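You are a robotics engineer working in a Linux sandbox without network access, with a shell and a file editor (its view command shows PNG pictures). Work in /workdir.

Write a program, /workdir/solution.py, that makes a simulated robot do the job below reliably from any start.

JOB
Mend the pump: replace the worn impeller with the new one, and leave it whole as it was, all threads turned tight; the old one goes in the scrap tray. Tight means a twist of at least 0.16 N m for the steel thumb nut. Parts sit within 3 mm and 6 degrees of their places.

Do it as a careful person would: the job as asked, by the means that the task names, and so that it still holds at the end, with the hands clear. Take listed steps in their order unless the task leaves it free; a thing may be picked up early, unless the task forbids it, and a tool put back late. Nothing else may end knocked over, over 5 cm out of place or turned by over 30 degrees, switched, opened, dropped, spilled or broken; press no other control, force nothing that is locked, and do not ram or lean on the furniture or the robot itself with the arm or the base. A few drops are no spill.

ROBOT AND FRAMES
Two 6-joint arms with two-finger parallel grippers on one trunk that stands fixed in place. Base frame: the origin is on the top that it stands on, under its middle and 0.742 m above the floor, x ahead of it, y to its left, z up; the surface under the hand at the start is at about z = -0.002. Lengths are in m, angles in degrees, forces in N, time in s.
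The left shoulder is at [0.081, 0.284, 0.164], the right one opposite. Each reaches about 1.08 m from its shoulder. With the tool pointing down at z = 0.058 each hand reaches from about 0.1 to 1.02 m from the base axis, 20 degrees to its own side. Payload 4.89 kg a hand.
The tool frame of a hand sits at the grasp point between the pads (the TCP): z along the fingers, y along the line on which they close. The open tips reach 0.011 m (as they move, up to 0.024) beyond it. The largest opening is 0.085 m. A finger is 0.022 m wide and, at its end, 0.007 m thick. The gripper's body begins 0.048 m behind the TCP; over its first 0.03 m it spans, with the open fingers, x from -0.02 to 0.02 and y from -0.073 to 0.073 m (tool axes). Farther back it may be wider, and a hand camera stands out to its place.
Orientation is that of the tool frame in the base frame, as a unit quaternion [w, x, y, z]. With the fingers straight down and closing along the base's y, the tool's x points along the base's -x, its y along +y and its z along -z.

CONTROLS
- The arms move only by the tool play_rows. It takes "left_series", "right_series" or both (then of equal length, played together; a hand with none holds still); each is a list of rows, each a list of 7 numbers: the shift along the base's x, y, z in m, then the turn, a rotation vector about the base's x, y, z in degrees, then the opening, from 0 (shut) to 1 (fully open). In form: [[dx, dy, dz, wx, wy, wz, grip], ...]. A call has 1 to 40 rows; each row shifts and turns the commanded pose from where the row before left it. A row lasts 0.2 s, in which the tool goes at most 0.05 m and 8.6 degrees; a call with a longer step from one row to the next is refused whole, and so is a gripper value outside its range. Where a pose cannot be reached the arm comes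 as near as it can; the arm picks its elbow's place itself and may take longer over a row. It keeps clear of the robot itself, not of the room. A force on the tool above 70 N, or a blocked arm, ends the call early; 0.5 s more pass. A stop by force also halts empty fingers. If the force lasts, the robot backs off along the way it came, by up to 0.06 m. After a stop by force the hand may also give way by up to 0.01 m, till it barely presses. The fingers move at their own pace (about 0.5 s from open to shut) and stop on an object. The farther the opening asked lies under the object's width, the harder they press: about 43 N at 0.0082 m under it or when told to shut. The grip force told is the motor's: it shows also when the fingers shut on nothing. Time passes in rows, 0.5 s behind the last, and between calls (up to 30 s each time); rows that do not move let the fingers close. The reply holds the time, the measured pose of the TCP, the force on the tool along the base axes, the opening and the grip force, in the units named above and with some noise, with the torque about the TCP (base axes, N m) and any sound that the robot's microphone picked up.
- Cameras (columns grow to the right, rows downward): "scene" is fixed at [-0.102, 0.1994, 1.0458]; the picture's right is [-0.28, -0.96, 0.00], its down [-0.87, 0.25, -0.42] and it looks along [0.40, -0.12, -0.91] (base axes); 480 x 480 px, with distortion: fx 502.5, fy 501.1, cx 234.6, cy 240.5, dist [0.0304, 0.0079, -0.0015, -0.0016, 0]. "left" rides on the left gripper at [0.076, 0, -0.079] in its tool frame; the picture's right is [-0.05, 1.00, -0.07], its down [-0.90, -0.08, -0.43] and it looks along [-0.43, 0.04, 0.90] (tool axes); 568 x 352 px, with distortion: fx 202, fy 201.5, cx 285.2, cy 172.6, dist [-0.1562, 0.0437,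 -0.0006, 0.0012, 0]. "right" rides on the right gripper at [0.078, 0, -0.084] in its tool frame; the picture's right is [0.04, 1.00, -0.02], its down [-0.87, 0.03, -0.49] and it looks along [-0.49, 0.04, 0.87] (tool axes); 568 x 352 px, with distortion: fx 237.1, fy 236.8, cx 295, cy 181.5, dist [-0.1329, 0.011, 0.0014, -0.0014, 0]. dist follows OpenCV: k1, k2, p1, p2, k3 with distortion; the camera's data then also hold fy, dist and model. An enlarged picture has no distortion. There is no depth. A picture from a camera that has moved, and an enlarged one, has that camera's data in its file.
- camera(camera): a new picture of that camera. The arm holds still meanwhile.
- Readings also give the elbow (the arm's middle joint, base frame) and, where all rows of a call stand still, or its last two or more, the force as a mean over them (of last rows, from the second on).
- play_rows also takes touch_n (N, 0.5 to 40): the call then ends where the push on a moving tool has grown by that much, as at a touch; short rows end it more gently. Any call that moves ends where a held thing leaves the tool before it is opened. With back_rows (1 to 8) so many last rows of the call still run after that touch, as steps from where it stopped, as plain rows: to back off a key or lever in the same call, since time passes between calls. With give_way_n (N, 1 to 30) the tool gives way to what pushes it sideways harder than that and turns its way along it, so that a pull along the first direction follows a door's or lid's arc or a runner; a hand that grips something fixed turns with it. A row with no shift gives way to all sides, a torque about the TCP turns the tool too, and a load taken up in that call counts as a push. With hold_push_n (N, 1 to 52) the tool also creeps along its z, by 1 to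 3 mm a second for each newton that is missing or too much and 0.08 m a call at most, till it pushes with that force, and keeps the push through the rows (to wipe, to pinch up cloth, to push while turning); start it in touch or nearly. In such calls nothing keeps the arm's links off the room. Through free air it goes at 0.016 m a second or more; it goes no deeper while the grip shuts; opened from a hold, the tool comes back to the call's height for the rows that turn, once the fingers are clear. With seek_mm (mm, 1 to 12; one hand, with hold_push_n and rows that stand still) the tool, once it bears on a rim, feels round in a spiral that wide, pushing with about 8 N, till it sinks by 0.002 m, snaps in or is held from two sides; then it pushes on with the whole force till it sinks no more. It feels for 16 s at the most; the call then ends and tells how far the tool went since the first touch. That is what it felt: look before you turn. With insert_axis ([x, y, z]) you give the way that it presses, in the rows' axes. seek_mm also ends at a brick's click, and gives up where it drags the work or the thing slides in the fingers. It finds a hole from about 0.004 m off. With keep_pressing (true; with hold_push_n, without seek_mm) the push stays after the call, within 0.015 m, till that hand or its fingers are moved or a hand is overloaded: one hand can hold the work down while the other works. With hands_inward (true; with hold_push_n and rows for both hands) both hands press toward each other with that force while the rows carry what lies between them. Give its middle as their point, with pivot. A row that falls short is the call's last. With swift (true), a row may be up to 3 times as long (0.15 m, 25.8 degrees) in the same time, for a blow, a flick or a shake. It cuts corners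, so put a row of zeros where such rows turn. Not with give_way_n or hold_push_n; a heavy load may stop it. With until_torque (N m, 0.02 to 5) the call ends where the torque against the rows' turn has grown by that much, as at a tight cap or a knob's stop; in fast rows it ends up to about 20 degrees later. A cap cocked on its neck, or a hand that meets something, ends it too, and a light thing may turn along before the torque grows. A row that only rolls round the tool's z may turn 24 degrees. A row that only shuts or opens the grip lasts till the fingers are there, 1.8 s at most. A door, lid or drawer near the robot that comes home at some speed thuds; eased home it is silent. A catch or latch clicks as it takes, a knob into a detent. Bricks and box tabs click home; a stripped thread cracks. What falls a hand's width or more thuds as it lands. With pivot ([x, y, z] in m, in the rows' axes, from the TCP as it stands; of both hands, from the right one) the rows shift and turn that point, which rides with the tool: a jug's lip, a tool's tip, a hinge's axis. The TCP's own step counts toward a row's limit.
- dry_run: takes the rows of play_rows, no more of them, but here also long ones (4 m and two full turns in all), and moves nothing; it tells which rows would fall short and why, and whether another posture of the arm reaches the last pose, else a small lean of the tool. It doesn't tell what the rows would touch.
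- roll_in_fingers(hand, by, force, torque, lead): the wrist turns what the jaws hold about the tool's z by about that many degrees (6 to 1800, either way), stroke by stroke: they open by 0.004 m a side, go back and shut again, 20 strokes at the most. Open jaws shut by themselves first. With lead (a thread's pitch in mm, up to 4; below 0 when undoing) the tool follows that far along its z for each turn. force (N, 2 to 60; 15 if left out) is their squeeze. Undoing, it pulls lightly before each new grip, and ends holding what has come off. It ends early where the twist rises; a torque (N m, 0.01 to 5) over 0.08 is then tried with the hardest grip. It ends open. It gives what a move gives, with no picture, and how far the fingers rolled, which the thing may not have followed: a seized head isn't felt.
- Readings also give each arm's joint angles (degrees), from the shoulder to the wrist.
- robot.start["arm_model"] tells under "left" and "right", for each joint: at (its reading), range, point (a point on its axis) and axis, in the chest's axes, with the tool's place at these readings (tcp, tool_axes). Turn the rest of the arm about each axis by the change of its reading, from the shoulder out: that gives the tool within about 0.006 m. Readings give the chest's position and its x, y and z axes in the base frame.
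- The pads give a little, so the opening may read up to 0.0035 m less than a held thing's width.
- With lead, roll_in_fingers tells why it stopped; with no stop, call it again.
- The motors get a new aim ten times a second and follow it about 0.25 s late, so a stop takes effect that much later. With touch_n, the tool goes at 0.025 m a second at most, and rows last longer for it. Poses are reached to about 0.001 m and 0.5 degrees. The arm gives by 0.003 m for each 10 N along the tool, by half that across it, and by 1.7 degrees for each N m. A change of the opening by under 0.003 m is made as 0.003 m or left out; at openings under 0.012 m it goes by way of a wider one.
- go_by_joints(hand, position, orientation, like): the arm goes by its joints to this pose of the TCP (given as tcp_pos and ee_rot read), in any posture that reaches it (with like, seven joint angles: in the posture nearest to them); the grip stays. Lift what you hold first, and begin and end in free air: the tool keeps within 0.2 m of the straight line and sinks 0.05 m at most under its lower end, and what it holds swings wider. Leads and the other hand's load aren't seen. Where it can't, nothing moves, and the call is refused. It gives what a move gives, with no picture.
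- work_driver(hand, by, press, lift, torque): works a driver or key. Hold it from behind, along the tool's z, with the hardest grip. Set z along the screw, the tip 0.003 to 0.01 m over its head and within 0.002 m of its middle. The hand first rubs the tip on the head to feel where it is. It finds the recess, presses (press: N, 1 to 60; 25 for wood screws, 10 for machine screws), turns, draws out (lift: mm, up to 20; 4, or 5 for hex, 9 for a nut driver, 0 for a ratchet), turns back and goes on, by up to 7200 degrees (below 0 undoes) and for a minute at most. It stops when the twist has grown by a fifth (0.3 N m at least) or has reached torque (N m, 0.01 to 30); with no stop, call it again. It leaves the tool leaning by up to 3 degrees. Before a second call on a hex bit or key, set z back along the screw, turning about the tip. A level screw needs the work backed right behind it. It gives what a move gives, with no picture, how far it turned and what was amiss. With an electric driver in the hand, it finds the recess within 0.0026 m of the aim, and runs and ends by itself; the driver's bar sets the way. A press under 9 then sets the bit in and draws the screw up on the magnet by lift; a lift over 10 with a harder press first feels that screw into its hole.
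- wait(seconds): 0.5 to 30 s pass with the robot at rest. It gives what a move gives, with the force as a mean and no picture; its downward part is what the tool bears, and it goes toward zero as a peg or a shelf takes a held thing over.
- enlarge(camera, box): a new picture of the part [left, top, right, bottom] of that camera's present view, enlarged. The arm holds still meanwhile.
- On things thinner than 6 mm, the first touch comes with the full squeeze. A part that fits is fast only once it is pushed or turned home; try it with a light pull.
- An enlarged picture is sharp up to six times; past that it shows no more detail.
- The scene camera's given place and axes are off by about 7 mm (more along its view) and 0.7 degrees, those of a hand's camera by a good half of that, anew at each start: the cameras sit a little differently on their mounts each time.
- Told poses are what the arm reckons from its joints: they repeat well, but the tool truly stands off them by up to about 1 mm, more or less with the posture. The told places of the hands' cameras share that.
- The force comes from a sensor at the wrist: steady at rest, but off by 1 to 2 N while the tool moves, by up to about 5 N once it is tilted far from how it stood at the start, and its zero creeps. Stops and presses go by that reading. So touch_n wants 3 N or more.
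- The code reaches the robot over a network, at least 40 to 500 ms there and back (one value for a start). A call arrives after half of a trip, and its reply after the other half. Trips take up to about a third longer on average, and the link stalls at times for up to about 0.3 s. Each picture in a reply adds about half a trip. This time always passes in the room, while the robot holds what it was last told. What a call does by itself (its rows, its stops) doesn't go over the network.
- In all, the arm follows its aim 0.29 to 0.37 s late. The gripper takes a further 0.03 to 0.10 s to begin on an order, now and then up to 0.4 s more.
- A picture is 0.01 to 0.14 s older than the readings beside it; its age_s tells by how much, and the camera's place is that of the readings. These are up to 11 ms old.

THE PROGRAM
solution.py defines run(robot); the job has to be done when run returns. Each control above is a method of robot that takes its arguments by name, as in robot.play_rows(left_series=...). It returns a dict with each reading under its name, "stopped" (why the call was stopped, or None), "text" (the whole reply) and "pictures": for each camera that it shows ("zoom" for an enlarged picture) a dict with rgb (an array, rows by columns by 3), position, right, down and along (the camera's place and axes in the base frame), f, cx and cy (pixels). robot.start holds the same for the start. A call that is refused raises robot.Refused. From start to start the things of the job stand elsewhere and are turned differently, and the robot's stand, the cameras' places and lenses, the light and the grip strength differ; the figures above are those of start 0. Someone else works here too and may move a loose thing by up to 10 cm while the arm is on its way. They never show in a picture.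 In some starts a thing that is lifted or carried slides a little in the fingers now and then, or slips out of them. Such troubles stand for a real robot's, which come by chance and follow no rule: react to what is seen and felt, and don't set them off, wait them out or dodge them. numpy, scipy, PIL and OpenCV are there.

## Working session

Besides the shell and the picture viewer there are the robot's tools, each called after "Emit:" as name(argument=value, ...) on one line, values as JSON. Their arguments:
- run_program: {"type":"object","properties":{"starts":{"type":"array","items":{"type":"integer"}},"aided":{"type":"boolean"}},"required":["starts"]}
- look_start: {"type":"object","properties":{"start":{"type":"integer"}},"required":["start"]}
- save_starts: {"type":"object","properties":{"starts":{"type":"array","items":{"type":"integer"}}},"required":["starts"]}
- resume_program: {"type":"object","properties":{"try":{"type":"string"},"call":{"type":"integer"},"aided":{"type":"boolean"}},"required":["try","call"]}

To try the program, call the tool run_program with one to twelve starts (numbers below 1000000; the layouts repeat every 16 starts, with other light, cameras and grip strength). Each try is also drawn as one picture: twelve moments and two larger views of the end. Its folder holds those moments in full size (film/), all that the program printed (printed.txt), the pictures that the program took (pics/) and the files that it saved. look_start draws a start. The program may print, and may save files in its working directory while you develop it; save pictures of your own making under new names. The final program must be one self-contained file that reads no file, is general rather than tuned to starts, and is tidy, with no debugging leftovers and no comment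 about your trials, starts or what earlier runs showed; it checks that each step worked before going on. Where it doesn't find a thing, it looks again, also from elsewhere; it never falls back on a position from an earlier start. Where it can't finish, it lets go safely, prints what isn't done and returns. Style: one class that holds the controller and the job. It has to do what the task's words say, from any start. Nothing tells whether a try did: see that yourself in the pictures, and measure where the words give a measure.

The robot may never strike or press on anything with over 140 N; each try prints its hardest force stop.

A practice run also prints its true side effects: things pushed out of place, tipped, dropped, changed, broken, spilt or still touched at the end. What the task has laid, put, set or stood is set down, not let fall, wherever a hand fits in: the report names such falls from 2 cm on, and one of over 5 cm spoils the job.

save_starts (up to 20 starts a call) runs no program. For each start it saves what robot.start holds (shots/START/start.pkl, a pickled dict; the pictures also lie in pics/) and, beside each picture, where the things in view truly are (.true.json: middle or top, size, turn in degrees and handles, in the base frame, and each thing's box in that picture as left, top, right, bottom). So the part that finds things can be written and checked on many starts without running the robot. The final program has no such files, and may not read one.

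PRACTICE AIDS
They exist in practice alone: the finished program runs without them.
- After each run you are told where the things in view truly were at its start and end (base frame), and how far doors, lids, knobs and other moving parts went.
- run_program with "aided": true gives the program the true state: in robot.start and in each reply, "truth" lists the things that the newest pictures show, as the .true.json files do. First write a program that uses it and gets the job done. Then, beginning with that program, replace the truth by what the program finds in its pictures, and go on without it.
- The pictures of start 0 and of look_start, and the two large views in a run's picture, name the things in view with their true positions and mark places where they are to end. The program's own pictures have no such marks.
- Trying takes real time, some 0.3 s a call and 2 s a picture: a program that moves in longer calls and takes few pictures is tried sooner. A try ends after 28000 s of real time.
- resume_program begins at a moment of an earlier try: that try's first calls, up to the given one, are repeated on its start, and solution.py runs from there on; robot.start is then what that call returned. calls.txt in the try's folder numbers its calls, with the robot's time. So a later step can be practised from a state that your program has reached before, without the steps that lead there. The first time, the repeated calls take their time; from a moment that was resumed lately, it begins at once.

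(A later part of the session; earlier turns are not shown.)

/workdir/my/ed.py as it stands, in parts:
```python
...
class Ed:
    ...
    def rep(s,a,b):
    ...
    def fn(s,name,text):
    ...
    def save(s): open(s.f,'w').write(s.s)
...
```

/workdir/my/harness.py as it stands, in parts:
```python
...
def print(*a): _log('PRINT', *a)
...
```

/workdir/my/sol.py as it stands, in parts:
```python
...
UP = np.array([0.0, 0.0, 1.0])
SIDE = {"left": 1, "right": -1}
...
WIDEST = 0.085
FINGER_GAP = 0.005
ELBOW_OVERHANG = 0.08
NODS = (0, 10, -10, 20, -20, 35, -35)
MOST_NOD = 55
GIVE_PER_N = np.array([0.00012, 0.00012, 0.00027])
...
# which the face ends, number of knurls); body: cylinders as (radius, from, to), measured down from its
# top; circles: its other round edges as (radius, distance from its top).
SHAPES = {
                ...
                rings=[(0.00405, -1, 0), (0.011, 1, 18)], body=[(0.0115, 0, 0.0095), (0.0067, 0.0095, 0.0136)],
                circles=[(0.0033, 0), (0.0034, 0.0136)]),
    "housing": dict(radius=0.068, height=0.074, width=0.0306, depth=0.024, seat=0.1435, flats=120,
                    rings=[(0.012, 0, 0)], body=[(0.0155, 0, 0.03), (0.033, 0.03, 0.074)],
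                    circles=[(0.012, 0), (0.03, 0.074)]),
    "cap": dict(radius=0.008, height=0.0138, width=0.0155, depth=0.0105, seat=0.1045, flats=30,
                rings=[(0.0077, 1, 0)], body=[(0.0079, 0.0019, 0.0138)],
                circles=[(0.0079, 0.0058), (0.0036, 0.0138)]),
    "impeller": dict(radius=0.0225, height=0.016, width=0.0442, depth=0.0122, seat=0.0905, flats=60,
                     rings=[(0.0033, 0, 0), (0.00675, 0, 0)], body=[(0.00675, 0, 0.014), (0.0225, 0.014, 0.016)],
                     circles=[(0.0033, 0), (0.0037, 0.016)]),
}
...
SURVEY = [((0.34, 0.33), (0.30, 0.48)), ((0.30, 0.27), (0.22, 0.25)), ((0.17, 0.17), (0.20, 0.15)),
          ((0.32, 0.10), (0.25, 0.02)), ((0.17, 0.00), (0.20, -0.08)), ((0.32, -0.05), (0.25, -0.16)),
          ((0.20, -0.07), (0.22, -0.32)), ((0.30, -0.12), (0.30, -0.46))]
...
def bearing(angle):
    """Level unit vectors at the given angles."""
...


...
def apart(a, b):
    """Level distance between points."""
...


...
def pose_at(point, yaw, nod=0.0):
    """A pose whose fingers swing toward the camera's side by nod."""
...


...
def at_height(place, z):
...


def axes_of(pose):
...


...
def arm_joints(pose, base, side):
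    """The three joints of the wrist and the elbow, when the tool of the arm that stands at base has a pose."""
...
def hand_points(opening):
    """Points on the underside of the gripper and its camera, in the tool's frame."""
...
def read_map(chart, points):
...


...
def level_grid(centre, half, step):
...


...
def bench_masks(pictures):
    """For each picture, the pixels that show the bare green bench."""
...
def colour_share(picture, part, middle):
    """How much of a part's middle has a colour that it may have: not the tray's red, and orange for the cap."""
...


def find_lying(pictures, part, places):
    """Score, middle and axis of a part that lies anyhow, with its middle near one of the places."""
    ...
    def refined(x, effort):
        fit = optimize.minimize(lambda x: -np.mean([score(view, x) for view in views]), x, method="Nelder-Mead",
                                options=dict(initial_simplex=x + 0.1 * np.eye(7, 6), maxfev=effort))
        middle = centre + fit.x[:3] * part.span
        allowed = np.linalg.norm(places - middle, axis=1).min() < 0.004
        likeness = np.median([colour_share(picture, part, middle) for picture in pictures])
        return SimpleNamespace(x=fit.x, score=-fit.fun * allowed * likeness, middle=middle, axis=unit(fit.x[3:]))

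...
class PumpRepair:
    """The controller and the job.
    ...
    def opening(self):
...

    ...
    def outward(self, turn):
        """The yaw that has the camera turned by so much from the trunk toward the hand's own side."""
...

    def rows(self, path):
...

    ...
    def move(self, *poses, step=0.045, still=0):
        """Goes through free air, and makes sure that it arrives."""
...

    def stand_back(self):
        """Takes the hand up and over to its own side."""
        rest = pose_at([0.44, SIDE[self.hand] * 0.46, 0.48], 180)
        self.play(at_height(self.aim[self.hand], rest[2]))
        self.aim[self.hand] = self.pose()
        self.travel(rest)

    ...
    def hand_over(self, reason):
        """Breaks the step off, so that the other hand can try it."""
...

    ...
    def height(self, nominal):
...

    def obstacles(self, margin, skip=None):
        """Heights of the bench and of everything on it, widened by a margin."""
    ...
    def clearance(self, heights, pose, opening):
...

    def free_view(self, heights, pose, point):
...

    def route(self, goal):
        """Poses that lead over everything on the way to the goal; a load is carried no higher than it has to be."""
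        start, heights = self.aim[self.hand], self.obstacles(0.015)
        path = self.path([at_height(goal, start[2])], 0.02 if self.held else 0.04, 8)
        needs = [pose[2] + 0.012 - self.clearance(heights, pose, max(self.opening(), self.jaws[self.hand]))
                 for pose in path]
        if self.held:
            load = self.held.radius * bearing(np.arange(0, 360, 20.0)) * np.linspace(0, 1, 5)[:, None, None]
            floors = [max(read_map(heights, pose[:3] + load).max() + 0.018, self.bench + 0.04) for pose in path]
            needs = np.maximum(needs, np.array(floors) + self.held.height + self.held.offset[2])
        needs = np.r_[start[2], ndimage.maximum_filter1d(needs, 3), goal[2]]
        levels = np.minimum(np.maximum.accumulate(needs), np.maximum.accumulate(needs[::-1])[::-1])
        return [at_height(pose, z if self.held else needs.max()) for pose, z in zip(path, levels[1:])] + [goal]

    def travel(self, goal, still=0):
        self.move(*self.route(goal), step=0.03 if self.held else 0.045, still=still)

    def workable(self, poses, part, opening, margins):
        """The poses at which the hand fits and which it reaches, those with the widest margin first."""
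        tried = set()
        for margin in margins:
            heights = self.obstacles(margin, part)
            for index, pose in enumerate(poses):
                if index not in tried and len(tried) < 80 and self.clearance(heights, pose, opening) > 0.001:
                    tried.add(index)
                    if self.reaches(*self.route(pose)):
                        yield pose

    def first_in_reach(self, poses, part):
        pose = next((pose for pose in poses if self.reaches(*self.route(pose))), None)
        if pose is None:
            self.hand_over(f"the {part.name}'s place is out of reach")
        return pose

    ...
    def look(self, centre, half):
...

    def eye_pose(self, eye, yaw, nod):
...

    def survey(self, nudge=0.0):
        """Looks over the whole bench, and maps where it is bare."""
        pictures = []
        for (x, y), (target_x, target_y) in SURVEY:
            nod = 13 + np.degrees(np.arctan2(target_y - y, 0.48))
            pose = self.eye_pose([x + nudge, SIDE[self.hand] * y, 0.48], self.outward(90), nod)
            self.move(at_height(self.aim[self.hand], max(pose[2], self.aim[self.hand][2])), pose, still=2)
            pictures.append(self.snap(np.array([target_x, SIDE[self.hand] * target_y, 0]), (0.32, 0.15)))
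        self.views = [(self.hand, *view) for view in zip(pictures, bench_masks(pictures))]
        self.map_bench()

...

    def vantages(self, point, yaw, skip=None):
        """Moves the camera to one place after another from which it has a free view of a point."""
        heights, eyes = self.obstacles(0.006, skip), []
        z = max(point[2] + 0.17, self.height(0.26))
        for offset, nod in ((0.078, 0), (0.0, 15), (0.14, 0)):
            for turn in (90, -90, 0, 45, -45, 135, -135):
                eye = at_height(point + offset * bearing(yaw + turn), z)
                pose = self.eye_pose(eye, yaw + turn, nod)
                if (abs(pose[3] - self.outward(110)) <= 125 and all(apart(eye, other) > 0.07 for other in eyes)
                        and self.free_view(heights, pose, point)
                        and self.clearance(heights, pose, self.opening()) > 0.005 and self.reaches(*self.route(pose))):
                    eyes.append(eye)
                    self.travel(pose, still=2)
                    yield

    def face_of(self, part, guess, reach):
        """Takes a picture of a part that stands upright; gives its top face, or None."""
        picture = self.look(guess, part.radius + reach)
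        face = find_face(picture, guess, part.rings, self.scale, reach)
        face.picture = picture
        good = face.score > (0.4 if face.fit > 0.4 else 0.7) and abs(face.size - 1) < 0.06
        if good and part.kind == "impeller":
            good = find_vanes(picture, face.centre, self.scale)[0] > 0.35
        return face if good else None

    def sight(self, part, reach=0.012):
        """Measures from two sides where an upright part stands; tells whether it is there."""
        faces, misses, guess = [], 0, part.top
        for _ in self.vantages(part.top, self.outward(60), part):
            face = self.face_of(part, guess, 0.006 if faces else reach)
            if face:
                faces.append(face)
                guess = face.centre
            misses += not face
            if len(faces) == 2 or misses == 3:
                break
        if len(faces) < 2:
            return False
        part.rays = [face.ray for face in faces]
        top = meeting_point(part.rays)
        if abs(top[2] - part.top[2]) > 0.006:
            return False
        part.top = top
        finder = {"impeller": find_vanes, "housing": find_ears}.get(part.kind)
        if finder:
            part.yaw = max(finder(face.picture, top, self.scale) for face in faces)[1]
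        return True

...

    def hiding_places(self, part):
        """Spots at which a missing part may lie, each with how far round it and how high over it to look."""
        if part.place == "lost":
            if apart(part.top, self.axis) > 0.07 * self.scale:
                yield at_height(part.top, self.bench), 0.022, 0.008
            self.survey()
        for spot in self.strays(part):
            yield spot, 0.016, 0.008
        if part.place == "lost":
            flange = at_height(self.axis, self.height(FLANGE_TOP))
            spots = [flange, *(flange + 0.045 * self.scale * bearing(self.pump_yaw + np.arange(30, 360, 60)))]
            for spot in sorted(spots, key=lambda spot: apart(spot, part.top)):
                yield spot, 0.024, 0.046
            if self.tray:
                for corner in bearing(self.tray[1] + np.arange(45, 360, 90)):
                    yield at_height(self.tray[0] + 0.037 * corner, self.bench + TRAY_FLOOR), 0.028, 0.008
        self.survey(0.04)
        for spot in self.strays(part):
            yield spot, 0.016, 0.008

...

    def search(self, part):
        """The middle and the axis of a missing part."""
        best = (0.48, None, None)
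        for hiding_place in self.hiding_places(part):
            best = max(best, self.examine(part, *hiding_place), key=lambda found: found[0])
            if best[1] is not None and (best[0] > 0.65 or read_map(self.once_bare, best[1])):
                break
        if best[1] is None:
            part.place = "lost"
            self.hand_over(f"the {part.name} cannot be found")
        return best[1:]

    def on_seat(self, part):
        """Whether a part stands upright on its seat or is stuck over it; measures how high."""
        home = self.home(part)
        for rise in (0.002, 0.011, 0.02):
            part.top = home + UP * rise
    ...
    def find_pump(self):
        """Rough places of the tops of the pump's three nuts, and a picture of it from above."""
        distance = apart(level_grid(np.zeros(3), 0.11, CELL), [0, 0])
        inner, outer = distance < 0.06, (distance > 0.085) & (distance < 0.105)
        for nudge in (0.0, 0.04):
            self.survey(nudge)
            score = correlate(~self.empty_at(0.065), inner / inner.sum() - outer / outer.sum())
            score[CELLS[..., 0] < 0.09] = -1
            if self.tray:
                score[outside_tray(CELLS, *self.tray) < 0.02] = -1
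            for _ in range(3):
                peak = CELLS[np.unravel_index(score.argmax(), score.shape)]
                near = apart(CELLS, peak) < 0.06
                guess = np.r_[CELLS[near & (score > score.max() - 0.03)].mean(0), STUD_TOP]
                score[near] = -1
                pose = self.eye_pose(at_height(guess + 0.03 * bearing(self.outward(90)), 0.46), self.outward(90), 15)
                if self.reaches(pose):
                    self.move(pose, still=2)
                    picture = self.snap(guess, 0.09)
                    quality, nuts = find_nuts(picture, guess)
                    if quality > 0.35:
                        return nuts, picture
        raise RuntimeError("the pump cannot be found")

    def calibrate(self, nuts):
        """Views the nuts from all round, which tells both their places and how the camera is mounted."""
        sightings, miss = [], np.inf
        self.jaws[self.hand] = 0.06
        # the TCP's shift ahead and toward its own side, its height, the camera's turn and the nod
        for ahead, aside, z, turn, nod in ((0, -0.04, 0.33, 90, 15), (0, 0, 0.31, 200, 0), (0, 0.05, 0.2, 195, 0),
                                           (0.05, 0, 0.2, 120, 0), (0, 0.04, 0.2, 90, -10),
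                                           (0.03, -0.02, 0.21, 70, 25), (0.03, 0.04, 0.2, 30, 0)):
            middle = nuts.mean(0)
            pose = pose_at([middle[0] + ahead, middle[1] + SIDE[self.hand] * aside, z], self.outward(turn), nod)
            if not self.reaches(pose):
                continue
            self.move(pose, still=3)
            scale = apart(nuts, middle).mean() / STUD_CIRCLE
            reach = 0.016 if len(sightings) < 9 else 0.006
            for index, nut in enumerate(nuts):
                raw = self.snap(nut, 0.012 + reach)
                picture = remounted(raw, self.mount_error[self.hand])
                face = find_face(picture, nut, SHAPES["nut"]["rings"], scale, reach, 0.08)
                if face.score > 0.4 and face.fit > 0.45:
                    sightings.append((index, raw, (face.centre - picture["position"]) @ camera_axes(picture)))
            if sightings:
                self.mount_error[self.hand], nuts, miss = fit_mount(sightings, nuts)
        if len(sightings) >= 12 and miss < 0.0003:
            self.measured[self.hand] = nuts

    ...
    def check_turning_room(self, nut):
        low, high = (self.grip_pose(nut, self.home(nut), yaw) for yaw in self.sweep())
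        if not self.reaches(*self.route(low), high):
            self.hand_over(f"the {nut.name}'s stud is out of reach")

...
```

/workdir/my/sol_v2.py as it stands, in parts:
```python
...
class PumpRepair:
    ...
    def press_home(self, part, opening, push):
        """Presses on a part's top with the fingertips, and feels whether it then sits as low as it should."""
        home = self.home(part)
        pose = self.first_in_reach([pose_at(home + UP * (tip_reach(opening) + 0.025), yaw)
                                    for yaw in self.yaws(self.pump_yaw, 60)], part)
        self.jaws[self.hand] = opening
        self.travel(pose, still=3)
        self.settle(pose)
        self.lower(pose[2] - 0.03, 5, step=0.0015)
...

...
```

```bash
cd /workdir; cat mk.sh; echo ------; cat my/harness.py 2>/dev/null || ls my; echo -----; cat my/x_slip.py; echo -----; cat my/ed.py; echo ----; cat hl; cat lg
```

```text
#!/bin/sh
cd /workdir && cat my/sol.py my/harness.py $@ > solution.py && python3 -c "import solution"
------


# ======================= development harness =======================
import pickle as _pk, traceback as _tb, time as _time, sys as _sys, functools as _ft, inspect as _insp
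np.set_printoptions(precision=4, suppress=True, linewidth=200)
_LOG = []; _PICS = []; _STATE = dict(n=0, t=0, T={}, depth=0)
def _log(*a): _LOG.append('%4d %6.1f ' % (_STATE['n'], _STATE['t']) + ' ' * _STATE['depth'] + ' '.join(str(x) for x in a))
def _brief(x):
    if isinstance(x, SimpleNamespace):
        if hasattr(x, 'name'): return f'<{x.name} {x.place} {x.top} y{x.yaw:.1f}>'
        if hasattr(x, 'score'): return f'<face s{x.score:.2f} f{x.fit:.2f} z{x.size:.4f} {x.centre}>'
    if isinstance(x, dict): return '<pic>'
    if isinstance(x, (tuple, list)): return '(' + ', '.join(_brief(y) for y in x[:6]) + ')'
    if isinstance(x, np.ndarray): return str(x).replace('\n', '') if x.size < 20 else '<arr>'
    if isinstance(x, (float, np.floating)): return '%.4f' % x
    return str(x)[:120]
class _Spy:
    def __init__(s, r): s._r = r; s.start = r.start; s.Refused = r.Refused; s.job = None
    def __getattr__(s, name):
        f = getattr(s._r, name)
        def g(**k):
            r = f(**k); _STATE['n'] += 1; _STATE['t'] = r.get('time_s', _STATE['t']); h = s.job.hand
            ex = [l.split('; the commanded')[0].replace(' (%s hand)' % h, '').replace('the force on the tool changed by as much as was asked', 'touch') for l in r['text'].split('\n') if l and not l.startswith(('left_', 'right_', 'left joints', 'right joints', 'chest', 'time_s'))]
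            if 'heard' in r['text']: _log('HEARD', repr(r.get('heard')))
            if name in ('enlarge', 'camera'):
                p = dict(list(r['pictures'].values())[0]); p['rgb'] = cv2.imencode('.png', p['rgb'])[1]
                _PICS.append(dict(n=_STATE['n'], pic=p, err=s.job.mount_error[h].copy(), pose=s.job.pose(), hand=h, truth=r.get('truth'), tag=[fr.function for fr in _insp.stack(0)[1:12] if fr.function not in ('w', 'snap', 'look')], scale=s.job.scale))
                d = {}
                for o in r.get('truth') or []:
                    if 'centre' in o and o['name'] != 'leaflet': d.setdefault(o['name'], []).append((tuple(o['centre']), o['yaw'], o['tilt']))
                for n, v in d.items():
                    old = _STATE['T'].setdefault(n, [])
                    for o in v:
                        if o not in old[-6:]: old.append(o); _log('  TRUE', n, *o, 'rel', ((np.array(o[0]) - s.job.pose()[:3]) * 1e3).round(1))
            elif name == 'dry_run':
                if 'short' in r['text']: _log('  . dry', r['text'][:130])
            else:
                el = r[h + '_elbow']; pp = s.job.__class__.pose(SimpleNamespace(readings=r, hand=h)); de = arm_joints(pp, s.job.base[h], SIDE[h])[-1] - el
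                if abs(de[1]) > 0.015 or abs(el[1]) > s.job.bench_end[h] + 0.085: _log('ELBOW', el, de, s.job.bench_end)
                o = {a: b for a, b in k.items() if not a.endswith('_series') and a != 'hand'}
                _log('  .', name[:4], len(k.get(h + '_series', [])), o or '', s.job.__class__.pose(SimpleNamespace(readings=r, hand=h))[:4], 'F', r[h + '_force'], 'Tz', r[h + '_wrist_torque'][2], 'o', r[h + '_opening'], 'g', r[h + '_grasp_force'], ex or '')
            return r
        return g
def _wrap(f, name, enter):
    @_ft.wraps(f)
    def w(*a, **k):
        args = ', '.join(_brief(x) for x in a if not isinstance(x, PumpRepair))
        if enter: _log('>', name, args); _STATE['depth'] += 1
        try: r = f(*a, **k)
        except Exception as e:
            _STATE['depth'] -= enter; _log('!!', name, repr(e)); raise
        _STATE['depth'] -= enter
        parts = [_brief(x) for x in a if isinstance(x, SimpleNamespace) and hasattr(x, 'name')]
        if r is not None or parts: _log('<', name, _brief(r) if r is not None else '', *parts[:1] if enter else '')
        return r
    return w
_QUIET = set('__init__ call pose opening force outward rows path play check_hold move settle grip lower reaches height obstacles clearance route travel snap look eye_pose pictures empty_at sweep grip_yaws grip_pose holding_pose held_top add_part now_holding roll face_of home yaws descend in_tray check_turning_room reach_round relax close_on let_go attempt first_in_reach free_view turning_grips steps'.split()) | set(globals().get('_MORE_QUIET', []))
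for _n, _f in list(vars(PumpRepair).items()):
    if _insp.isfunction(_f) and _n not in _QUIET and not _insp.isgeneratorfunction(_f): setattr(PumpRepair, _n, _wrap(_f, _n, 1))
for _n in [n for n in list(globals()) if n.startswith('find_') or n in ('fit_mount', 'fit_held')]: globals()[_n] = _wrap(globals()[_n], _n, 0)
_att = PumpRepair.attempt
def _attempt(job, step, *a):
    _SAVED[_STATE['n']] = _pk.dumps({k: v for k, v in vars(job).items() if k not in ('robot', 'views', 'readings')})
    def logged(*a):
        try: return step(*a)
        except LookupError as e: print(str(e).replace('the ', '')); raise
    return _att(job, logged, *a)
PumpRepair.attempt = _attempt; _SAVED = {}
def _restore(job, run, n):
    d = _pk.load(open(f'/workdir/runs/{run}/d.pkl', 'rb')); vars(job).update(_pk.loads(d['saved'][n])); _STATE['n'] = n
def print(*a): _log('PRINT', *a)
def run(robot):
    spy = _Spy(robot); t0 = _time.process_time(); w0 = _time.time()
    if 'arm_model' not in spy.start or not all(h in spy.start.get('pictures', {}) for h in SIDE):
        s0 = _pk.load(open('/workdir/shots/0/start.pkl', 'rb')); spy.start = dict(s0, **{k: v for k, v in robot.start.items() if k != 'pictures'})
    job = spy.job = PumpRepair(spy)
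    try: globals().get('_experiment', PumpRepair.mend)(job)
    except Exception: _log(_tb.format_exc()); _sys.stdout.write(_tb.format_exc().strip().split('\n')[-1][:150] + '\n')
    _log('cpu', _time.process_time() - t0, 'wall', _time.time() - w0)
    _sys.stdout.write('\n'.join(' '.join(l.replace('PRINT ', '').replace('retry the', '').split())[:130] for l in _LOG if 'PRINT' in l and 'slipped out' not in l)[-600:])
    open('log.txt', 'w').write('\n'.join(_LOG) + '\n')
    _pk.dump(dict(log=_PICS, saved=_SAVED), open('d.pkl', 'wb'))
-----
_P = 0.3; _MAXSLIP = 5
def _experiment(job):
    rng = np.random.default_rng(int(abs(job.aim["left"][0]) * 1e4) + int(_time.time()) % 1000)
    plain = job.call; count = [0]
    def call(control, **k):
        rows = k.get(job.hand + "_series")
        callers = [f.function for f in _insp.stack(0)]
        if control == "play_rows" and job.held and len(rows) > 5 and ("travel" in callers or "draw_up" in callers and rng.random() < 0.3) and "stand_up" not in callers and count[0] < _MAXSLIP and rng.random() < _P:
            count[0] += 1; n = int(rng.integers(0, len(rows) - 2)); g = min(1, (job.held.width + 0.008) / WIDEST)
            k[job.hand + "_series"] = rows[:n] + [r[:6] + [g] for r in rows[n:n + 3]]
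            plain(control, **k); print("SLIP", job.held.name, job.pose()[:3].round(3))
            return dict(plain(control, **{job.hand + "_series": [[0] * 6 + [g]] * 2}), stopped="the held thing left the tool")
        return plain(control, **k)
    type(job).call = staticmethod(call)
    job.mend()
-----
import re
class Ed:
    def __init__(s,f='/workdir/my/sol.py'): s.f=f; s.s=open(f).read()
    def rep(s,a,b):
        assert s.s.count(a)==1,(s.s.count(a),a); s.s=s.s.replace(a,b)
    def span(s,name):
        m=list(re.finditer(r'^( *)def %s\('%name,s.s,re.M)); assert len(m)==1,(name,len(m)); m=m[0]; ind=len(m.group(1))
        e=re.compile(r'\n+(?= {0,%d}[^ \n)])'%ind).search(s.s,m.end())
        return m.start(),(e.start() if e else len(s.s)-1)+1,ind
    def fn(s,name,text):
        a,b,ind=s.span(name)
        s.s=s.s[:a]+text.strip('\n')+'\n'+s.s[b:] if text else s.s[:a]+s.s[b:].lstrip('\n')
    def after(s,name,text):
        a,b,ind=s.span(name); s.s=s.s[:b]+('\n' if ind else '\n\n')+text.strip('\n')+'\n'+s.s[b:]
    def save(s): open(s.f,'w').write(s.s)
if __name__=='__main__':
    import sys; e=Ed()
    for n in sys.argv[1:]: a,b,_=e.span(n); print(e.s[a:b])
----
#!/bin/sh
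# hl run from to [width] : high-level log
./lg $1 $2 $3 400 | grep -v "^ *[0-9]* [0-9.]* \. \(play\|dry\|roll\)[^']*\(\['stops so far[^']*'\]\)\?$\| \. dry\|< find_face\|< find_vanes\|< find_ears\|< find_tray\|> sight\|< examine\|map_bench\|stand_back\|> parking\|< parking\|> fetch\|< fetch\|> feed\|!! \(find\|fetch\|fit_\|remove\|search\|hand_over\)\|> hand_over\|< search\|> search\|< find <\|> find <\|< put_aside\|> put_aside\|< set_down\|< draw_up\|> draw_up" | sed -e 's/ rel .*//' -e 's/> examine <[^>]*>,/> ex/' -e 's/^ *\([0-9]*\) [0-9.]* /\1 /' -e 's/\([0-9]\.[0-9][0-9][0-9]\)[0-9]/\1/g' | awk '/> ex /{printf "%s ", $0; next} {print}' | sed -e 's/[0-9]* < find_lying/=>/' | cut -c1-${4:-170}
#!/bin/sh
# lg run from to [width]
awk -v a=$2 -v b=$3 '$1+0>=a && $1+0<=b' /workdir/runs/$1/log.txt | sed -e 's/   */ /g' -e 's/\[ /[/g' -e 's/steel thumb nut/nut/' -e 's/thumb nut/nut/' | cut -c1-${4:-170}
```

```bash
cd /workdir; ls runs | tail -30; grep -h HEARD runs/024_*/log.txt | sort | uniq -c | sort -rn | head -20; cat my/exs.py
```

```text
021_start2
021_start3
021_start4
021_start6
022_start12
022_start13
022_start15
022_start5
022_start8
022_start9
023_start0
023_start10
023_start11
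023_start12
023_start13
023_start14
023_start2
023_start5
023_start6
023_start7
023_start8
023_start9
024_start1
024_start13
024_start15
024_start3
024_start4
024_start6
024_start8
024_start9
      1 1538 2724.4    HEARD 'thud'
      1 1253 2277.3     HEARD 'snap'
      1  987 1907.8     HEARD 'pop'
      1  514 1258.7     HEARD 'snap'
      1  406 1050.0   HEARD 'snap'
      1  361 1027.9      HEARD 'thud'
      1  354  946.3     HEARD 'pop'
      1  322  834.2     HEARD 'thud'
      1  320  831.6     HEARD 'pop'
      1  275  833.9    HEARD 'thud'
      1  239  811.6     HEARD 'pop'
      1  235  759.8     HEARD 'pop'
      1  217  817.5     HEARD 'pop'
      1  197  741.0     HEARD 'thud'
"""collect examine() cases from runs"""
import re,glob,pickle,sys,time; sys.path.insert(0,'/workdir/my')
import numpy as np, cv2
from sol import *
np.set_printoptions(precision=3,suppress=True,linewidth=170)
TN={'nut':'steel thumb nut','cap':'shaft cap','housing':'pump housing'}
def cases(pattern):
    C=[]
    for r in sorted(glob.glob('/workdir/runs/'+pattern)):
        d=pickle.load(open(r+'/d.pkl','rb')); L=open(r+'/log.txt').read().split('\n'); cur=None
        for l in L:
            m=re.match(r'\s*(\d+) .*> examine <(.*?) (lost|unseen) .*>, \[(.*?)\], (\S+), (\S+)',l)
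            if m: cur=dict(run=r.split('/')[-1],n=int(m[1]),name=m[2],spot=np.array(m[4].split(),float),reach=float(m[5]),rise=float(m[6]))
            m=re.match(r'\s*(\d+) .*< examine \((\S+), \[(.*?)\], \[(.*?)\]',l)
            if m and cur:
                E=[e for e in d['log'] if cur['n']<e['n']<=int(m[1])]
                if len(E)>1:
                    kind=cur['name'].split()[-1]; tn=TN.get(kind,cur['name'])
                    T={tuple(o['centre']):o for e in E for o in e['truth'] or [] if o['name']==tn}
                    st=d['saved'][max(k for k in d['saved'] if k<=cur['n'])]; s=pickle.loads(st)
                    T=[o for o in T.values() if np.abs(np.array(o['centre'])-cur['spot'])[:2].max()<cur['reach']+0.004 and 0<o['centre'][2]-cur['spot'][2]<cur['rise']+0.045 and not (kind=='nut' and min(apart(np.array(o['centre']),s['studs']))<0.003)]
                    C.append(dict(cur,kind=kind,E=E,score=float(m[2]),middle=np.array(m[3].split(),float),axis=np.array(m[4].split(),float),truth=T[0] if T else None,scale=E[0]['scale'],bench=s['bench'],pump=s['axis']))
                cur=None
    return C
def pics(c): return [remounted(dict(e['pic'],rgb=cv2.imdecode(e['pic']['rgb'],1)),e['err']) for e in c['E']]
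def mk(c): return SimpleNamespace(kind=c['kind'],name=c['name'],worn='worn' in c['name'],span=max(b[0] for b in SHAPES[c['kind']]['body'])*c['scale'],**{k:(np.array(v)*c['scale'] if k not in('flats','rings') else v) for k,v in SHAPES[c['kind']].items()})
def places(c,part):
    span=part.body[:,0].max(); low,high=sorted([span,part.height/2])
    return np.vstack([level_grid(c['spot']+UP*z,c['reach'],span/7).reshape(-1,3) for z in np.arange(0.8*low,high+c['rise'],span/7)])
def draw(c,m,a,k=0,size=190,text=''):
    part=mk(c); p=pics(c)[k]; u,v=project(p,m); h={'housing':0.075,'impeller':0.036}.get(c['kind'],0.024)/pixel_size(p,m)
    im=cv2.resize(cv2.getRectSubPix(p['rgb'],(int(2*h),)*2,(u,v)),(size,size)); im=np.uint8((im/255.)**0.7*255)
    f=frame_along(m-p['position']); o,_=outline(part,f@a)
    for q in (project(p,m+o@f[:2])-(u,v))*size/int(2*h)+size/2:
        if 0<=q.min() and q.max()<size: im[int(q[1]),int(q[0])]=(0,255,255)
    cv2.putText(im,text,(2,13),0,0.42,(255,255,0),1); return im
def tile(ims,cols):
    ims=ims+[0*ims[0]]*(-len(ims)%cols)
    cv2.imwrite('/workdir/my/m.png',np.vstack([np.hstack(ims[i:i+cols]) for i in range(0,len(ims),cols)])[...,::-1])
if __name__=='__main__':
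    C=cases(sys.argv[1]); pickle.dump(C,open('/workdir/my/cases_%s.pkl'%sys.argv[1][:3],'wb')); import collections; F=collections.defaultdict(list); seen=set()
    for i,c in enumerate(C):
        t=c['truth']
        if t:
            key=(c['run'],tuple(t['centre']))
            if key not in seen: print('\n',c['run'][9:],c['kind'],t['centre'],'t',t['tilt'],end=': '); seen.add(key)
            print(f"#{i} v{len(c['E'])} s{c['score']:.2f} t{np.degrees(np.arccos(min(1,c['axis'][2]))):.0f} d{np.linalg.norm(c['middle']-t['centre'])*1e3:.0f}",end=' | ')
        else: F[c['kind'],'pump' if c['rise']>0.02 else 'bench'].append((round(c['score'],2),i))
    print()
    for k,v in F.items(): print('FALSE',k,len(v),sorted(v)[::-1][:6],'median',np.median([x[0] for x in v]))
```

```bash
cd /workdir/my; cp sol.py sol_v5.py; cat > /tmp/e1.py <<'EOF'
from ed import *
e=Ed()
e.rep("""# top; circles: its other round edges as (radius, distance from its top).""",
"""# top; circles: its other round edges as (radius, distance from its top); likeness: the least score of
# its outline at which it counts as found.""")
e.rep("circles=[(0.0033, 0), (0.0034, 0.0136)])","circles=[(0.0033, 0), (0.0034, 0.0136)], likeness=0.31)")
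e.rep("circles=[(0.012, 0), (0.03, 0.074)])","circles=[(0.012, 0), (0.03, 0.074)], likeness=0.19)")
e.rep("circles=[(0.0079, 0.0058), (0.0036, 0.0138)])","circles=[(0.0079, 0.0058), (0.0036, 0.0138)], likeness=0.3)")
e.rep("circles=[(0.0033, 0), (0.0037, 0.016)])","circles=[(0.0033, 0), (0.0037, 0.016)], likeness=0.35)")
e.rep("""        likeness = np.median([colour_share(picture, part, middle) for picture in pictures])
        return SimpleNamespace(x=fit.x, score=-fit.fun * allowed * likeness,""","""        colour = np.median([colour_share(picture, part, middle) for picture in pictures])
        return SimpleNamespace(x=fit.x, score=-fit.fun * allowed * colour,""")
e.rep("ELBOW_OVERHANG = 0.08\n","ELBOW_OVERHANG = 0.08\nFARTHEST_AHEAD = 0.56\n")
e.fn("reaches",'''
    def overreach(self, pose):
        """How far the elbow and the hand go beyond what is sure to be clear of the walls round the bench."""
        side = SIDE[self.hand]
        joints = arm_joints(pose, self.base[self.hand], side)
        ahead = max(joints[:, 0].max() + 0.06, pose[0] + (hand_points(WIDEST) @ axes_of(pose)[0]).max())
        return np.array([side * joints[-1, 1] - self.bench_end[self.hand] - ELBOW_OVERHANG, ahead - FARTHEST_AHEAD])

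    def reaches(self, goal, *further):
        """Whether the arm can travel to the goal and on through further poses, and keep off the walls."""
        path = self.path([*self.route(goal), *further], 0.15, 45)
        path = path[:-1:len(path) // 38 + 1] + path[-1:]
        beyond = np.array([self.overreach(pose) for pose in path])
        if (beyond > np.maximum(beyond[0], 0) + 0.003).any():
            return False
        try:
            return "fall short" not in self.robot.dry_run(**{self.hand + "_series": self.rows(path)})["text"]
        except self.robot.Refused:
            return False
''')
e.fn("stand_back",'''
    def stand_back(self):
        """Takes the hand up and over to its own side."""
        self.aim[self.hand] = self.pose()
        self.travel(pose_at([0.48, SIDE[self.hand] * 0.44, 0.48], 180))
''')
e.fn("route",'''
    def route(self, goal):
        """Poses that lead over everything on the way to the goal: low with a load, else as high as the walls allow."""
        start, heights = self.aim[self.hand], self.obstacles(0.015)
        path = self.path([at_height(goal, start[2])], 0.02 if self.held else 0.04, 8)
        needs = [pose[2] + 0.012 - self.clearance(heights, pose, max(self.opening(), self.jaws[self.hand]))
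                 for pose in path]
        if self.held:
            load = self.held.radius * bearing(np.arange(0, 360, 20.0)) * np.linspace(0, 1, 5)[:, None, None]
            floors = [max(read_map(heights, pose[:3] + load).max() + 0.018, self.bench + 0.04) for pose in path]
            needs = np.maximum(needs, np.array(floors) + self.held.height + self.held.offset[2])
        needs = np.r_[start[2], np.maximum(ndimage.maximum_filter1d(needs, 3), self.bench + 0.055), goal[2]]
        levels = np.minimum(np.maximum.accumulate(needs), np.maximum.accumulate(needs[::-1])[::-1])
        route = []
        for pose, level in zip(path, levels[1:]):
            higher = (at_height(pose, z) for z in np.arange(level if self.held else needs.max(), level, -0.02))
            route.append(next((high for high in higher if self.overreach(high)[0] < 0), at_height(pose, level)))
        return route + [goal]
''')
e.rep("""                    if self.reaches(*self.route(pose)):
                        yield pose""","""                    if self.reaches(pose):
                        yield pose""")
e.rep("pose = next((pose for pose in poses if self.reaches(*self.route(pose))), None)","pose = next(filter(self.reaches, poses), None)")
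e.rep("> 0.005 and self.reaches(*self.route(pose))):","> 0.005 and self.reaches(pose)):")
e.rep("if not self.reaches(*self.route(low), high):","if not self.reaches(low, high):")
e.rep("self.move(at_height(self.aim[self.hand], max(pose[2], self.aim[self.hand][2])), pose, still=2)","self.travel(pose, still=2)")
e.rep("""                if self.reaches(pose):
                    self.move(pose, still=2)""","""                if self.reaches(pose):
                    self.travel(pose, still=2)""")
e.rep("            self.move(pose, still=3)\n","            self.travel(pose, still=3)\n")
e.rep("self.scale)[0] > 0.35","self.scale)[0] > 0.2")
e.fn("examine",'''
    def vacant(self, part, places):
        """Which of the places are not those of another part that could be mistaken for this one."""
        return np.all([apart(places, other.top) > other.radius for other in self.parts
                       if other.place in ("pump", "bench", "tray") and other.radius < 1.6 * part.radius], 0)

    def examine(self, part, spot, reach, rise):
        """Looks from three sides for a part that lies anyhow near a spot; gives its score, middle and axis."""
        if spot[2] == self.bench and part.kind in ("housing", "impeller"):
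            part.top = spot + UP * part.height
            if self.sight(part, reach) and self.vacant(part, part.top):
                return SimpleNamespace(score=1.0, middle=part.top - UP * part.height / 2, axis=UP)
        low, high = sorted([part.span, part.height / 2])
        places = np.vstack([level_grid(spot + UP * z, reach, part.span / 7).reshape(-1, 3)
                            for z in np.arange(0.8 * low, high + rise, part.span / 7)])
        places = places[self.vacant(part, places)]
        pictures = [self.look(spot + UP * (low + rise / 2), 1.5 * reach + 1.6 * part.span)
                    for _ in islice(self.vantages(spot + UP * 2 * low, part), 3)]
        return find_lying(pictures, part, places) if len(pictures) > 1 and len(places) else None
''')
e.fn("search",'''
    def search(self, part):
        """The middle and the axis of a missing part."""
        last_seen, finds = part.top, []
        for hiding_place in self.hiding_places(part, last_seen):
            found = self.examine(part, *hiding_place)
            if found and found.score > part.likeness:
                finds.append(found)
                if found.score > 1.15 * part.likeness or read_map(self.once_bare, found.middle):
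                    break
        if not finds:
            part.top, part.place = last_seen, "lost"
            self.hand_over(f"the {part.name} cannot be found")
        best = max(finds, key=lambda found: found.score)
        return best.middle, best.axis
''')
e.rep("def hiding_places(self, part):","def hiding_places(self, part, last_seen):")
e.rep("""            if apart(part.top, self.axis) > 0.07 * self.scale:
                yield at_height(part.top, self.bench), 0.022, 0.008""","""            if apart(last_seen, self.axis) > 0.07 * self.scale:
                yield at_height(last_seen, self.bench), 0.022, 0.008""")
e.rep("key=lambda spot: apart(spot, part.top)","key=lambda spot: apart(spot, last_seen)")
e.fn("vantages",'''
    def vantages(self, point, part):
        """Moves the camera to one place after another from which it has a free view of a point of a part."""
        heights, eyes = self.obstacles(0.006, part), []
        z = max(point[2] + 0.17, self.height(0.26)) + (part.span if part.place == "lost" else 0)
        for offset, nod in ((0.078, 0), (0.0, 15), (0.14, 0)):
            for yaw in self.outward(60) + np.array([90, -90, 0, 45, -45, 135, -135]):
                eye = at_height(point + offset * bearing(yaw), z)
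                pose = self.eye_pose(eye, yaw, nod)
                if (abs(yaw - self.outward(110)) <= 125 and all(apart(eye, other) > 0.07 for other in eyes)
                        and self.free_view(heights, pose, point)
                        and self.clearance(heights, pose, self.opening()) > 0.005 and self.reaches(pose)):
                    eyes.append(eye)
                    self.travel(pose, still=2)
                    yield
''')
e.rep("self.vantages(part.top, self.outward(60), part)","self.vantages(part.top, part)")
e.save()
EOF
python3 /tmp/e1.py 2>&1 | tail -3 || true; PYTHONPATH=. python3 /tmp/e1.py && python3 -c "import sol"; grep -n "reaches(" sol.py
```

```text
  File "/tmp/e1.py", line 1, in <module>
    from ed import *
ModuleNotFoundError: No module named 'ed'
683:    def reaches(self, goal, *further):
787:                    if self.reaches(pose):
868:                        and self.clearance(heights, pose, self.opening()) > 0.005 and self.reaches(pose)):
1033:                if self.reaches(pose):
1051:            if not self.reaches(pose):
1313:        if not self.reaches(low, high):
```

```bash
cd /workdir/my; cat > t40.py <<'EOF'
import pickle,glob,sys,json
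from sol import *
np.set_printoptions(precision=3,suppress=True,linewidth=170)
class R: pass
for f in sorted(glob.glob('/workdir/shots/*/start.pkl'),key=lambda f:int(f.split('/')[-2]))[:34]:
    r=R(); r.start=pickle.load(open(f,'rb')); j=PumpRepair(r); o=[]
    for h in SIDE:
        j.hand=h; o+= [j.aim[h][:3], j.overreach(j.aim[h])[1]+0.56]
    T={}
    for t in glob.glob(f.replace('start.pkl','pics/*.true.json')):
        d=json.load(open(t)); d=d if isinstance(d,list) else d.get('things',d)
        for x in d:
            if 'centre' in x: T[x['name']]=x['centre']
    print(f.split('/')[-2],*[np.round(x,2) for x in o],{k[:5]:np.round(v[:2],2).tolist() for k,v in T.items() if k.startswith(('new','scrap','leaf'))})
j.hand='left'; print(j.overreach(pose_at([0.48,0.44,0.48],180)))
for (x,y),(tx,ty) in SURVEY:
    nod = 13 + np.degrees(np.arctan2(ty - y, 0.48)); p=j.eye_pose([x+0.04,y,0.48],j.outward(90),nod); print(p,j.overreach(p))
EOF
python3 t40.py
```

```text
0 [0.49 0.35 0.36] 0.55 [ 0.46 -0.11  0.41] 0.52 {'new i': [0.28, 0.08], 'leafl': [0.48, 0.11]}
1 [0.45 0.54 0.32] 0.51 [0.39 0.05 0.4 ] 0.46 {'new i': [0.35, 0.12], 'leafl': [0.52, 0.16]}
2 [0.51 0.23 0.39] 0.57 [ 0.51 -0.24  0.39] 0.57 {'new i': [0.31, -0.07], 'leafl': [0.5, -0.0]}
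3 [0.41 0.44 0.35] 0.47 [0.56 0.02 0.31] 0.62 {'new i': [0.02, 0.13], 'leafl': [0.5, 0.17]}
4 [ 0.47 -0.07  0.43] 0.53 [ 0.36 -0.55  0.38] 0.42 {'new i': [0.22, -0.21], 'leafl': [0.43, -0.14]}
5 [0.51 0.24 0.38] 0.57 [ 0.45 -0.15  0.4 ] 0.51 {'new i': [0.27, 0.12], 'leafl': [0.45, -0.1]}
6 [0.55 0.46 0.41] 0.61 [ 0.47 -0.05  0.39] 0.53 {'new i': [0.13, 0.04], 'leafl': [0.53, 0.13]}
7 [ 0.47 -0.05  0.43] 0.53 [ 0.41 -0.6   0.33] 0.47 {'new i': [0.24, -0.18], 'leafl': [0.41, -0.03], 'scrap': [0.28, -0.41]}
8 [0.5  0.26 0.43] 0.56 [ 0.38 -0.08  0.42] 0.44 {'new i': [0.31, 0.07], 'leafl': [0.5, 0.03]}
9 [0.56 0.37 0.32] 0.62 [ 0.54 -0.16  0.33] 0.6 {'leafl': [0.47, -0.03]}
10 [0.6  0.43 0.34] 0.66 [ 0.56 -0.07  0.31] 0.62 {'new i': [0.25, -0.07], 'leafl': [0.5, 0.24]}
11 [0.54 0.16 0.36] 0.6 [ 0.6  -0.38  0.36] 0.66 {'new i': [0.28, -0.08], 'leafl': [0.49, -0.02]}
12 [0.51 0.23 0.35] 0.57 [ 0.54 -0.16  0.35] 0.6 {'new i': [0.33, -0.08], 'leafl': [0.51, 0.04]}
13 [0.53 0.37 0.41] 0.59 [ 0.37 -0.1   0.36] 0.43 {'new i': [0.22, -0.04], 'leafl': [0.41, -0.05], 'scrap': [0.15, -0.16]}
14 [0.45 0.42 0.39] 0.51 [ 0.39 -0.02  0.37] 0.45 {'new i': [0.31, 0.06], 'leafl': [0.48, 0.17], 'scrap': [0.3, -0.18]}
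15 [0.51 0.4  0.42] 0.57 [ 0.47 -0.08  0.41] 0.53 {'new i': [0.13, 0.19], 'leafl': [0.5, 0.18]}
16 [0.59 0.35 0.34] 0.65 [ 0.6  -0.15  0.32] 0.66 {'new i': [0.28, 0.08], 'leafl': [0.48, 0.11]}
17 [0.54 0.57 0.38] 0.6 [0.39 0.04 0.34] 0.45 {'new i': [0.35, 0.12], 'leafl': [0.52, 0.16]}
18 [0.52 0.22 0.39] 0.58 [ 0.49 -0.28  0.35] 0.55 {'new i': [0.31, -0.07], 'leafl': [0.5, -0.0]}
19 [0.41 0.52 0.32] 0.47 [0.56 0.04 0.33] 0.62 {'new i': [0.02, 0.13], 'leafl': [0.5, 0.17]}
20 [ 0.39 -0.05  0.36] 0.46 [ 0.43 -0.52  0.37] 0.49 {'new i': [0.22, -0.21], 'leafl': [0.43, -0.14]}
21 [0.54 0.28 0.42] 0.6 [ 0.52 -0.22  0.32] 0.58 {'new i': [0.27, 0.12], 'leafl': [0.45, -0.1]}
22 [0.51 0.57 0.35] 0.57 [ 0.47 -0.    0.4 ] 0.53 {'leafl': [0.53, 0.13]}
23 [ 0.47 -0.04  0.4 ] 0.53 [ 0.43 -0.55  0.38] 0.49 {'new i': [0.24, -0.18], 'leafl': [0.41, -0.03], 'scrap': [0.28, -0.41]}
24 [0.48 0.29 0.4 ] 0.54 [ 0.47 -0.09  0.41] 0.53 {'new i': [0.31, 0.07], 'leafl': [0.5, 0.03]}
25 [0.58 0.3  0.33] 0.64 [ 0.53 -0.17  0.38] 0.59 {'new i': [0.19, 0.15], 'leafl': [0.47, -0.03]}
26 [0.5  0.38 0.33] 0.56 [ 0.47 -0.09  0.38] 0.53 {'new i': [0.25, -0.07], 'leafl': [0.5, 0.24]}
27 [0.54 0.14 0.35] 0.6 [ 0.5  -0.37  0.38] 0.56 {'new i': [0.28, -0.08], 'leafl': [0.49, -0.02]}
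28 [0.6  0.3  0.35] 0.66 [ 0.55 -0.12  0.35] 0.61 {'new i': [0.33, -0.08], 'leafl': [0.51, 0.04]}
29 [0.47 0.3  0.41] 0.53 [ 0.54 -0.16  0.38] 0.6 {'new i': [0.22, -0.04], 'leafl': [0.41, -0.05]}
30 [0.45 0.42 0.37] 0.51 [0.56 0.01 0.31] 0.62 {'new i': [0.31, 0.06], 'leafl': [0.48, 0.17], 'scrap': [0.3, -0.18]}
31 [0.49 0.4  0.33] 0.55 [ 0.47 -0.05  0.4 ] 0.53 {'new i': [0.13, 0.19], 'leafl': [0.5, 0.18], 'scrap': [0.27, -0.11]}
32 [0.45 0.33 0.36] 0.51 [ 0.47 -0.08  0.4 ] 0.53 {'new i': [0.28, 0.08], 'leafl': [0.48, 0.11]}
35 [0.48 0.52 0.35] 0.54 [0.39 0.04 0.33] 0.45 {'new i': [0.02, 0.13], 'leafl': [0.5, 0.17], 'scrap': [0.17, -0.07]}
[-0.174 -0.02 ]
[ 0.385  0.3    0.367 90.    30.354  0.   ] [-0.118 -0.097]
[ 0.345  0.203  0.384 90.    10.614  0.   ] [-0.103 -0.137]
[ 0.215  0.103  0.384 90.    10.614  0.   ] [-0.065 -0.259]
[ 0.365  0.022  0.393 90.     3.538  0.   ] [-0.155 -0.117]
[ 0.215 -0.078  0.393 90.     3.538  0.   ] [-0.177 -0.228]
[ 0.365 -0.133  0.398 90.     0.093  0.   ] [-0.25  -0.105]
[  0.245  -0.171   0.421  90.    -14.512   0.   ] [-0.2   -0.201]
[  0.345  -0.228   0.436  90.    -22.311   0.   ] [-0.249 -0.117]
```

```bash
cd /workdir/my; cat > t41.py <<'EOF'
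"""collect survey cases with lost parts"""
import re,glob,pickle,sys
from sol import *
TN={'nut':'steel thumb nut','cap':'shaft cap','housing':'pump housing'}
C=[]
for r in sorted(glob.glob('/workdir/runs/02[1-9]_*')+glob.glob('/workdir/runs/03*')):
    try: d=pickle.load(open(r+'/d.pkl','rb'))
    except Exception: continue
    L=open(r+'/log.txt').read().split('\n'); cur=None
    for l in L:
        m=re.match(r'\s*(\d+) .*> search <(.*?) (lost|unseen) ',l)
        if m: cur=m[2]
        if re.match(r'\s*(\d+) .*(<|!!) search',l): cur=None
        m=re.match(r'\s*(\d+) .*> survey',l)
        if m and cur:
            n=int(m[1]); E=[e for e in d['log'] if e['n']>n and e['tag'][0]=='survey'][:8]
            if len(E)<8: continue
            s=pickle.loads(d['saved'][max(k for k in d['saved'] if k<=n)])
            tn=TN.get(cur.split()[-1],cur)
            T={tuple(o['centre']):o for e in E for o in e['truth'] or [] if o['name']==tn}
            known=[p.top for p in s['parts'] if p.name!=cur and p.place in('pump','bench','tray') and p.kind=='nut'==cur.split()[-1]]
            T=[o for o in T.values() if all(apart(o['centre'],k)>0.006 for k in known)]
            P=[dict(e['pic'],rgb=cv2.imdecode(e['pic']['rgb'],1)) for e in E]
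            C.append(dict(run=r.split('/')[-1],n=n,name=cur,state=s,views=[(E[0]['hand'],*v) for v in zip(P,bench_masks(P))],truth=T[-1] if T else None))
            print(C[-1]['run'],n,cur,T[-1]['centre'] if T else None,T[-1]['tilt'] if T else None)
pickle.dump(C,open('surveys.pkl','wb'))
EOF
python3 t41.py
```

```text
024_start1 187 first thumb nut None None
024_start13 276 new impeller [0.204, -0.001, 0.001] 0
024_start15 168 first thumb nut [0.249, 0.062, 0.119] 0
024_start15 332 shaft cap [0.297, 0.125, 0.004] 88
024_start15 406 shaft cap [0.255, 0.049, 0.004] 90
024_start3 117 new impeller [0.022, 0.128, 0.001] 0
024_start3 196 new impeller [0.022, 0.128, 0.001] 0
024_start3 305 new impeller [0.022, 0.128, 0.001] 0
024_start3 350 new impeller [0.022, 0.128, 0.001] 0
024_start3 454 new impeller [0.022, 0.128, 0.001] 0
024_start3 494 new impeller [0.022, 0.128, 0.001] 0
024_start3 598 new impeller [0.022, 0.128, 0.001] 0
024_start3 637 new impeller [0.022, 0.128, 0.001] 0
024_start3 742 new impeller [0.022, 0.128, 0.001] 0
024_start3 782 new impeller [0.022, 0.128, 0.001] 0
024_start3 887 new impeller [0.022, 0.128, 0.001] 0
024_start3 932 new impeller [0.022, 0.128, 0.001] 0
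024_start3 1025 new impeller [0.022, 0.128, 0.001] 0
024_start4 508 shaft cap [0.473, 0.096, 0.004] 90
024_start4 627 shaft cap [0.473, 0.096, 0.004] 90
024_start4 689 shaft cap [0.473, 0.096, 0.004] 90
024_start4 819 shaft cap [0.473, 0.096, 0.004] 90
024_start4 917 shaft cap [0.473, 0.096, 0.004] 90
024_start4 1049 shaft cap [0.473, 0.096, 0.004] 90
024_start4 1138 shaft cap [0.473, 0.096, 0.004] 90
024_start4 1210 shaft cap [0.473, 0.096, 0.004] 90
024_start4 1299 shaft cap [0.473, 0.096, 0.004] 90
024_start4 1431 shaft cap [0.473, 0.096, 0.004] 90
024_start4 1529 shaft cap [0.473, 0.096, 0.004] 90
024_start4 1670 shaft cap [0.473, 0.096, 0.004] 90
024_start6 242 shaft cap [0.321, 0.129, 0.003] 180
024_start6 558 housing [0.304, -0.078, 0.031] 0
024_start6 690 housing [0.263, -0.146, 0.031] 0
024_start8 189 third thumb nut [0.157, 0.003, 0.129] 0
024_start8 350 third thumb nut [0.157, 0.003, 0.129] 0
024_start8 480 housing [0.305, 0.252, 0.385] 24
024_start8 630 housing [0.204, 0.053, 0.14] 47
024_start8 710 housing [0.204, 0.053, 0.14] 47
024_start9 227 second thumb nut [0.149, 0.079, 0.127] 0
024_start9 365 second thumb nut [0.149, 0.079, 0.127] 0
024_start9 416 second thumb nut [0.149, 0.079, 0.127] 0
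024_start9 541 second thumb nut [0.149, 0.079, 0.127] 0
024_start9 588 second thumb nut [0.149, 0.079, 0.127] 0
024_start9 692 second thumb nut [0.149, 0.079, 0.127] 0
024_start9 743 second thumb nut [0.149, 0.079, 0.127] 0
024_start9 868 second thumb nut [0.149, 0.079, 0.127] 0
024_start9 1059 new impeller [0.202, 0.208, 0.001] 0
024_start9 1267 housing [0.27, 0.316, 0.031] 0
024_start9 1404 housing [0.27, 0.316, 0.031] 0
024_start9 1422 housing [0.27, 0.316, 0.031] 0
024_start9 1548 housing [0.43, 0.341, 0.031] 0
```

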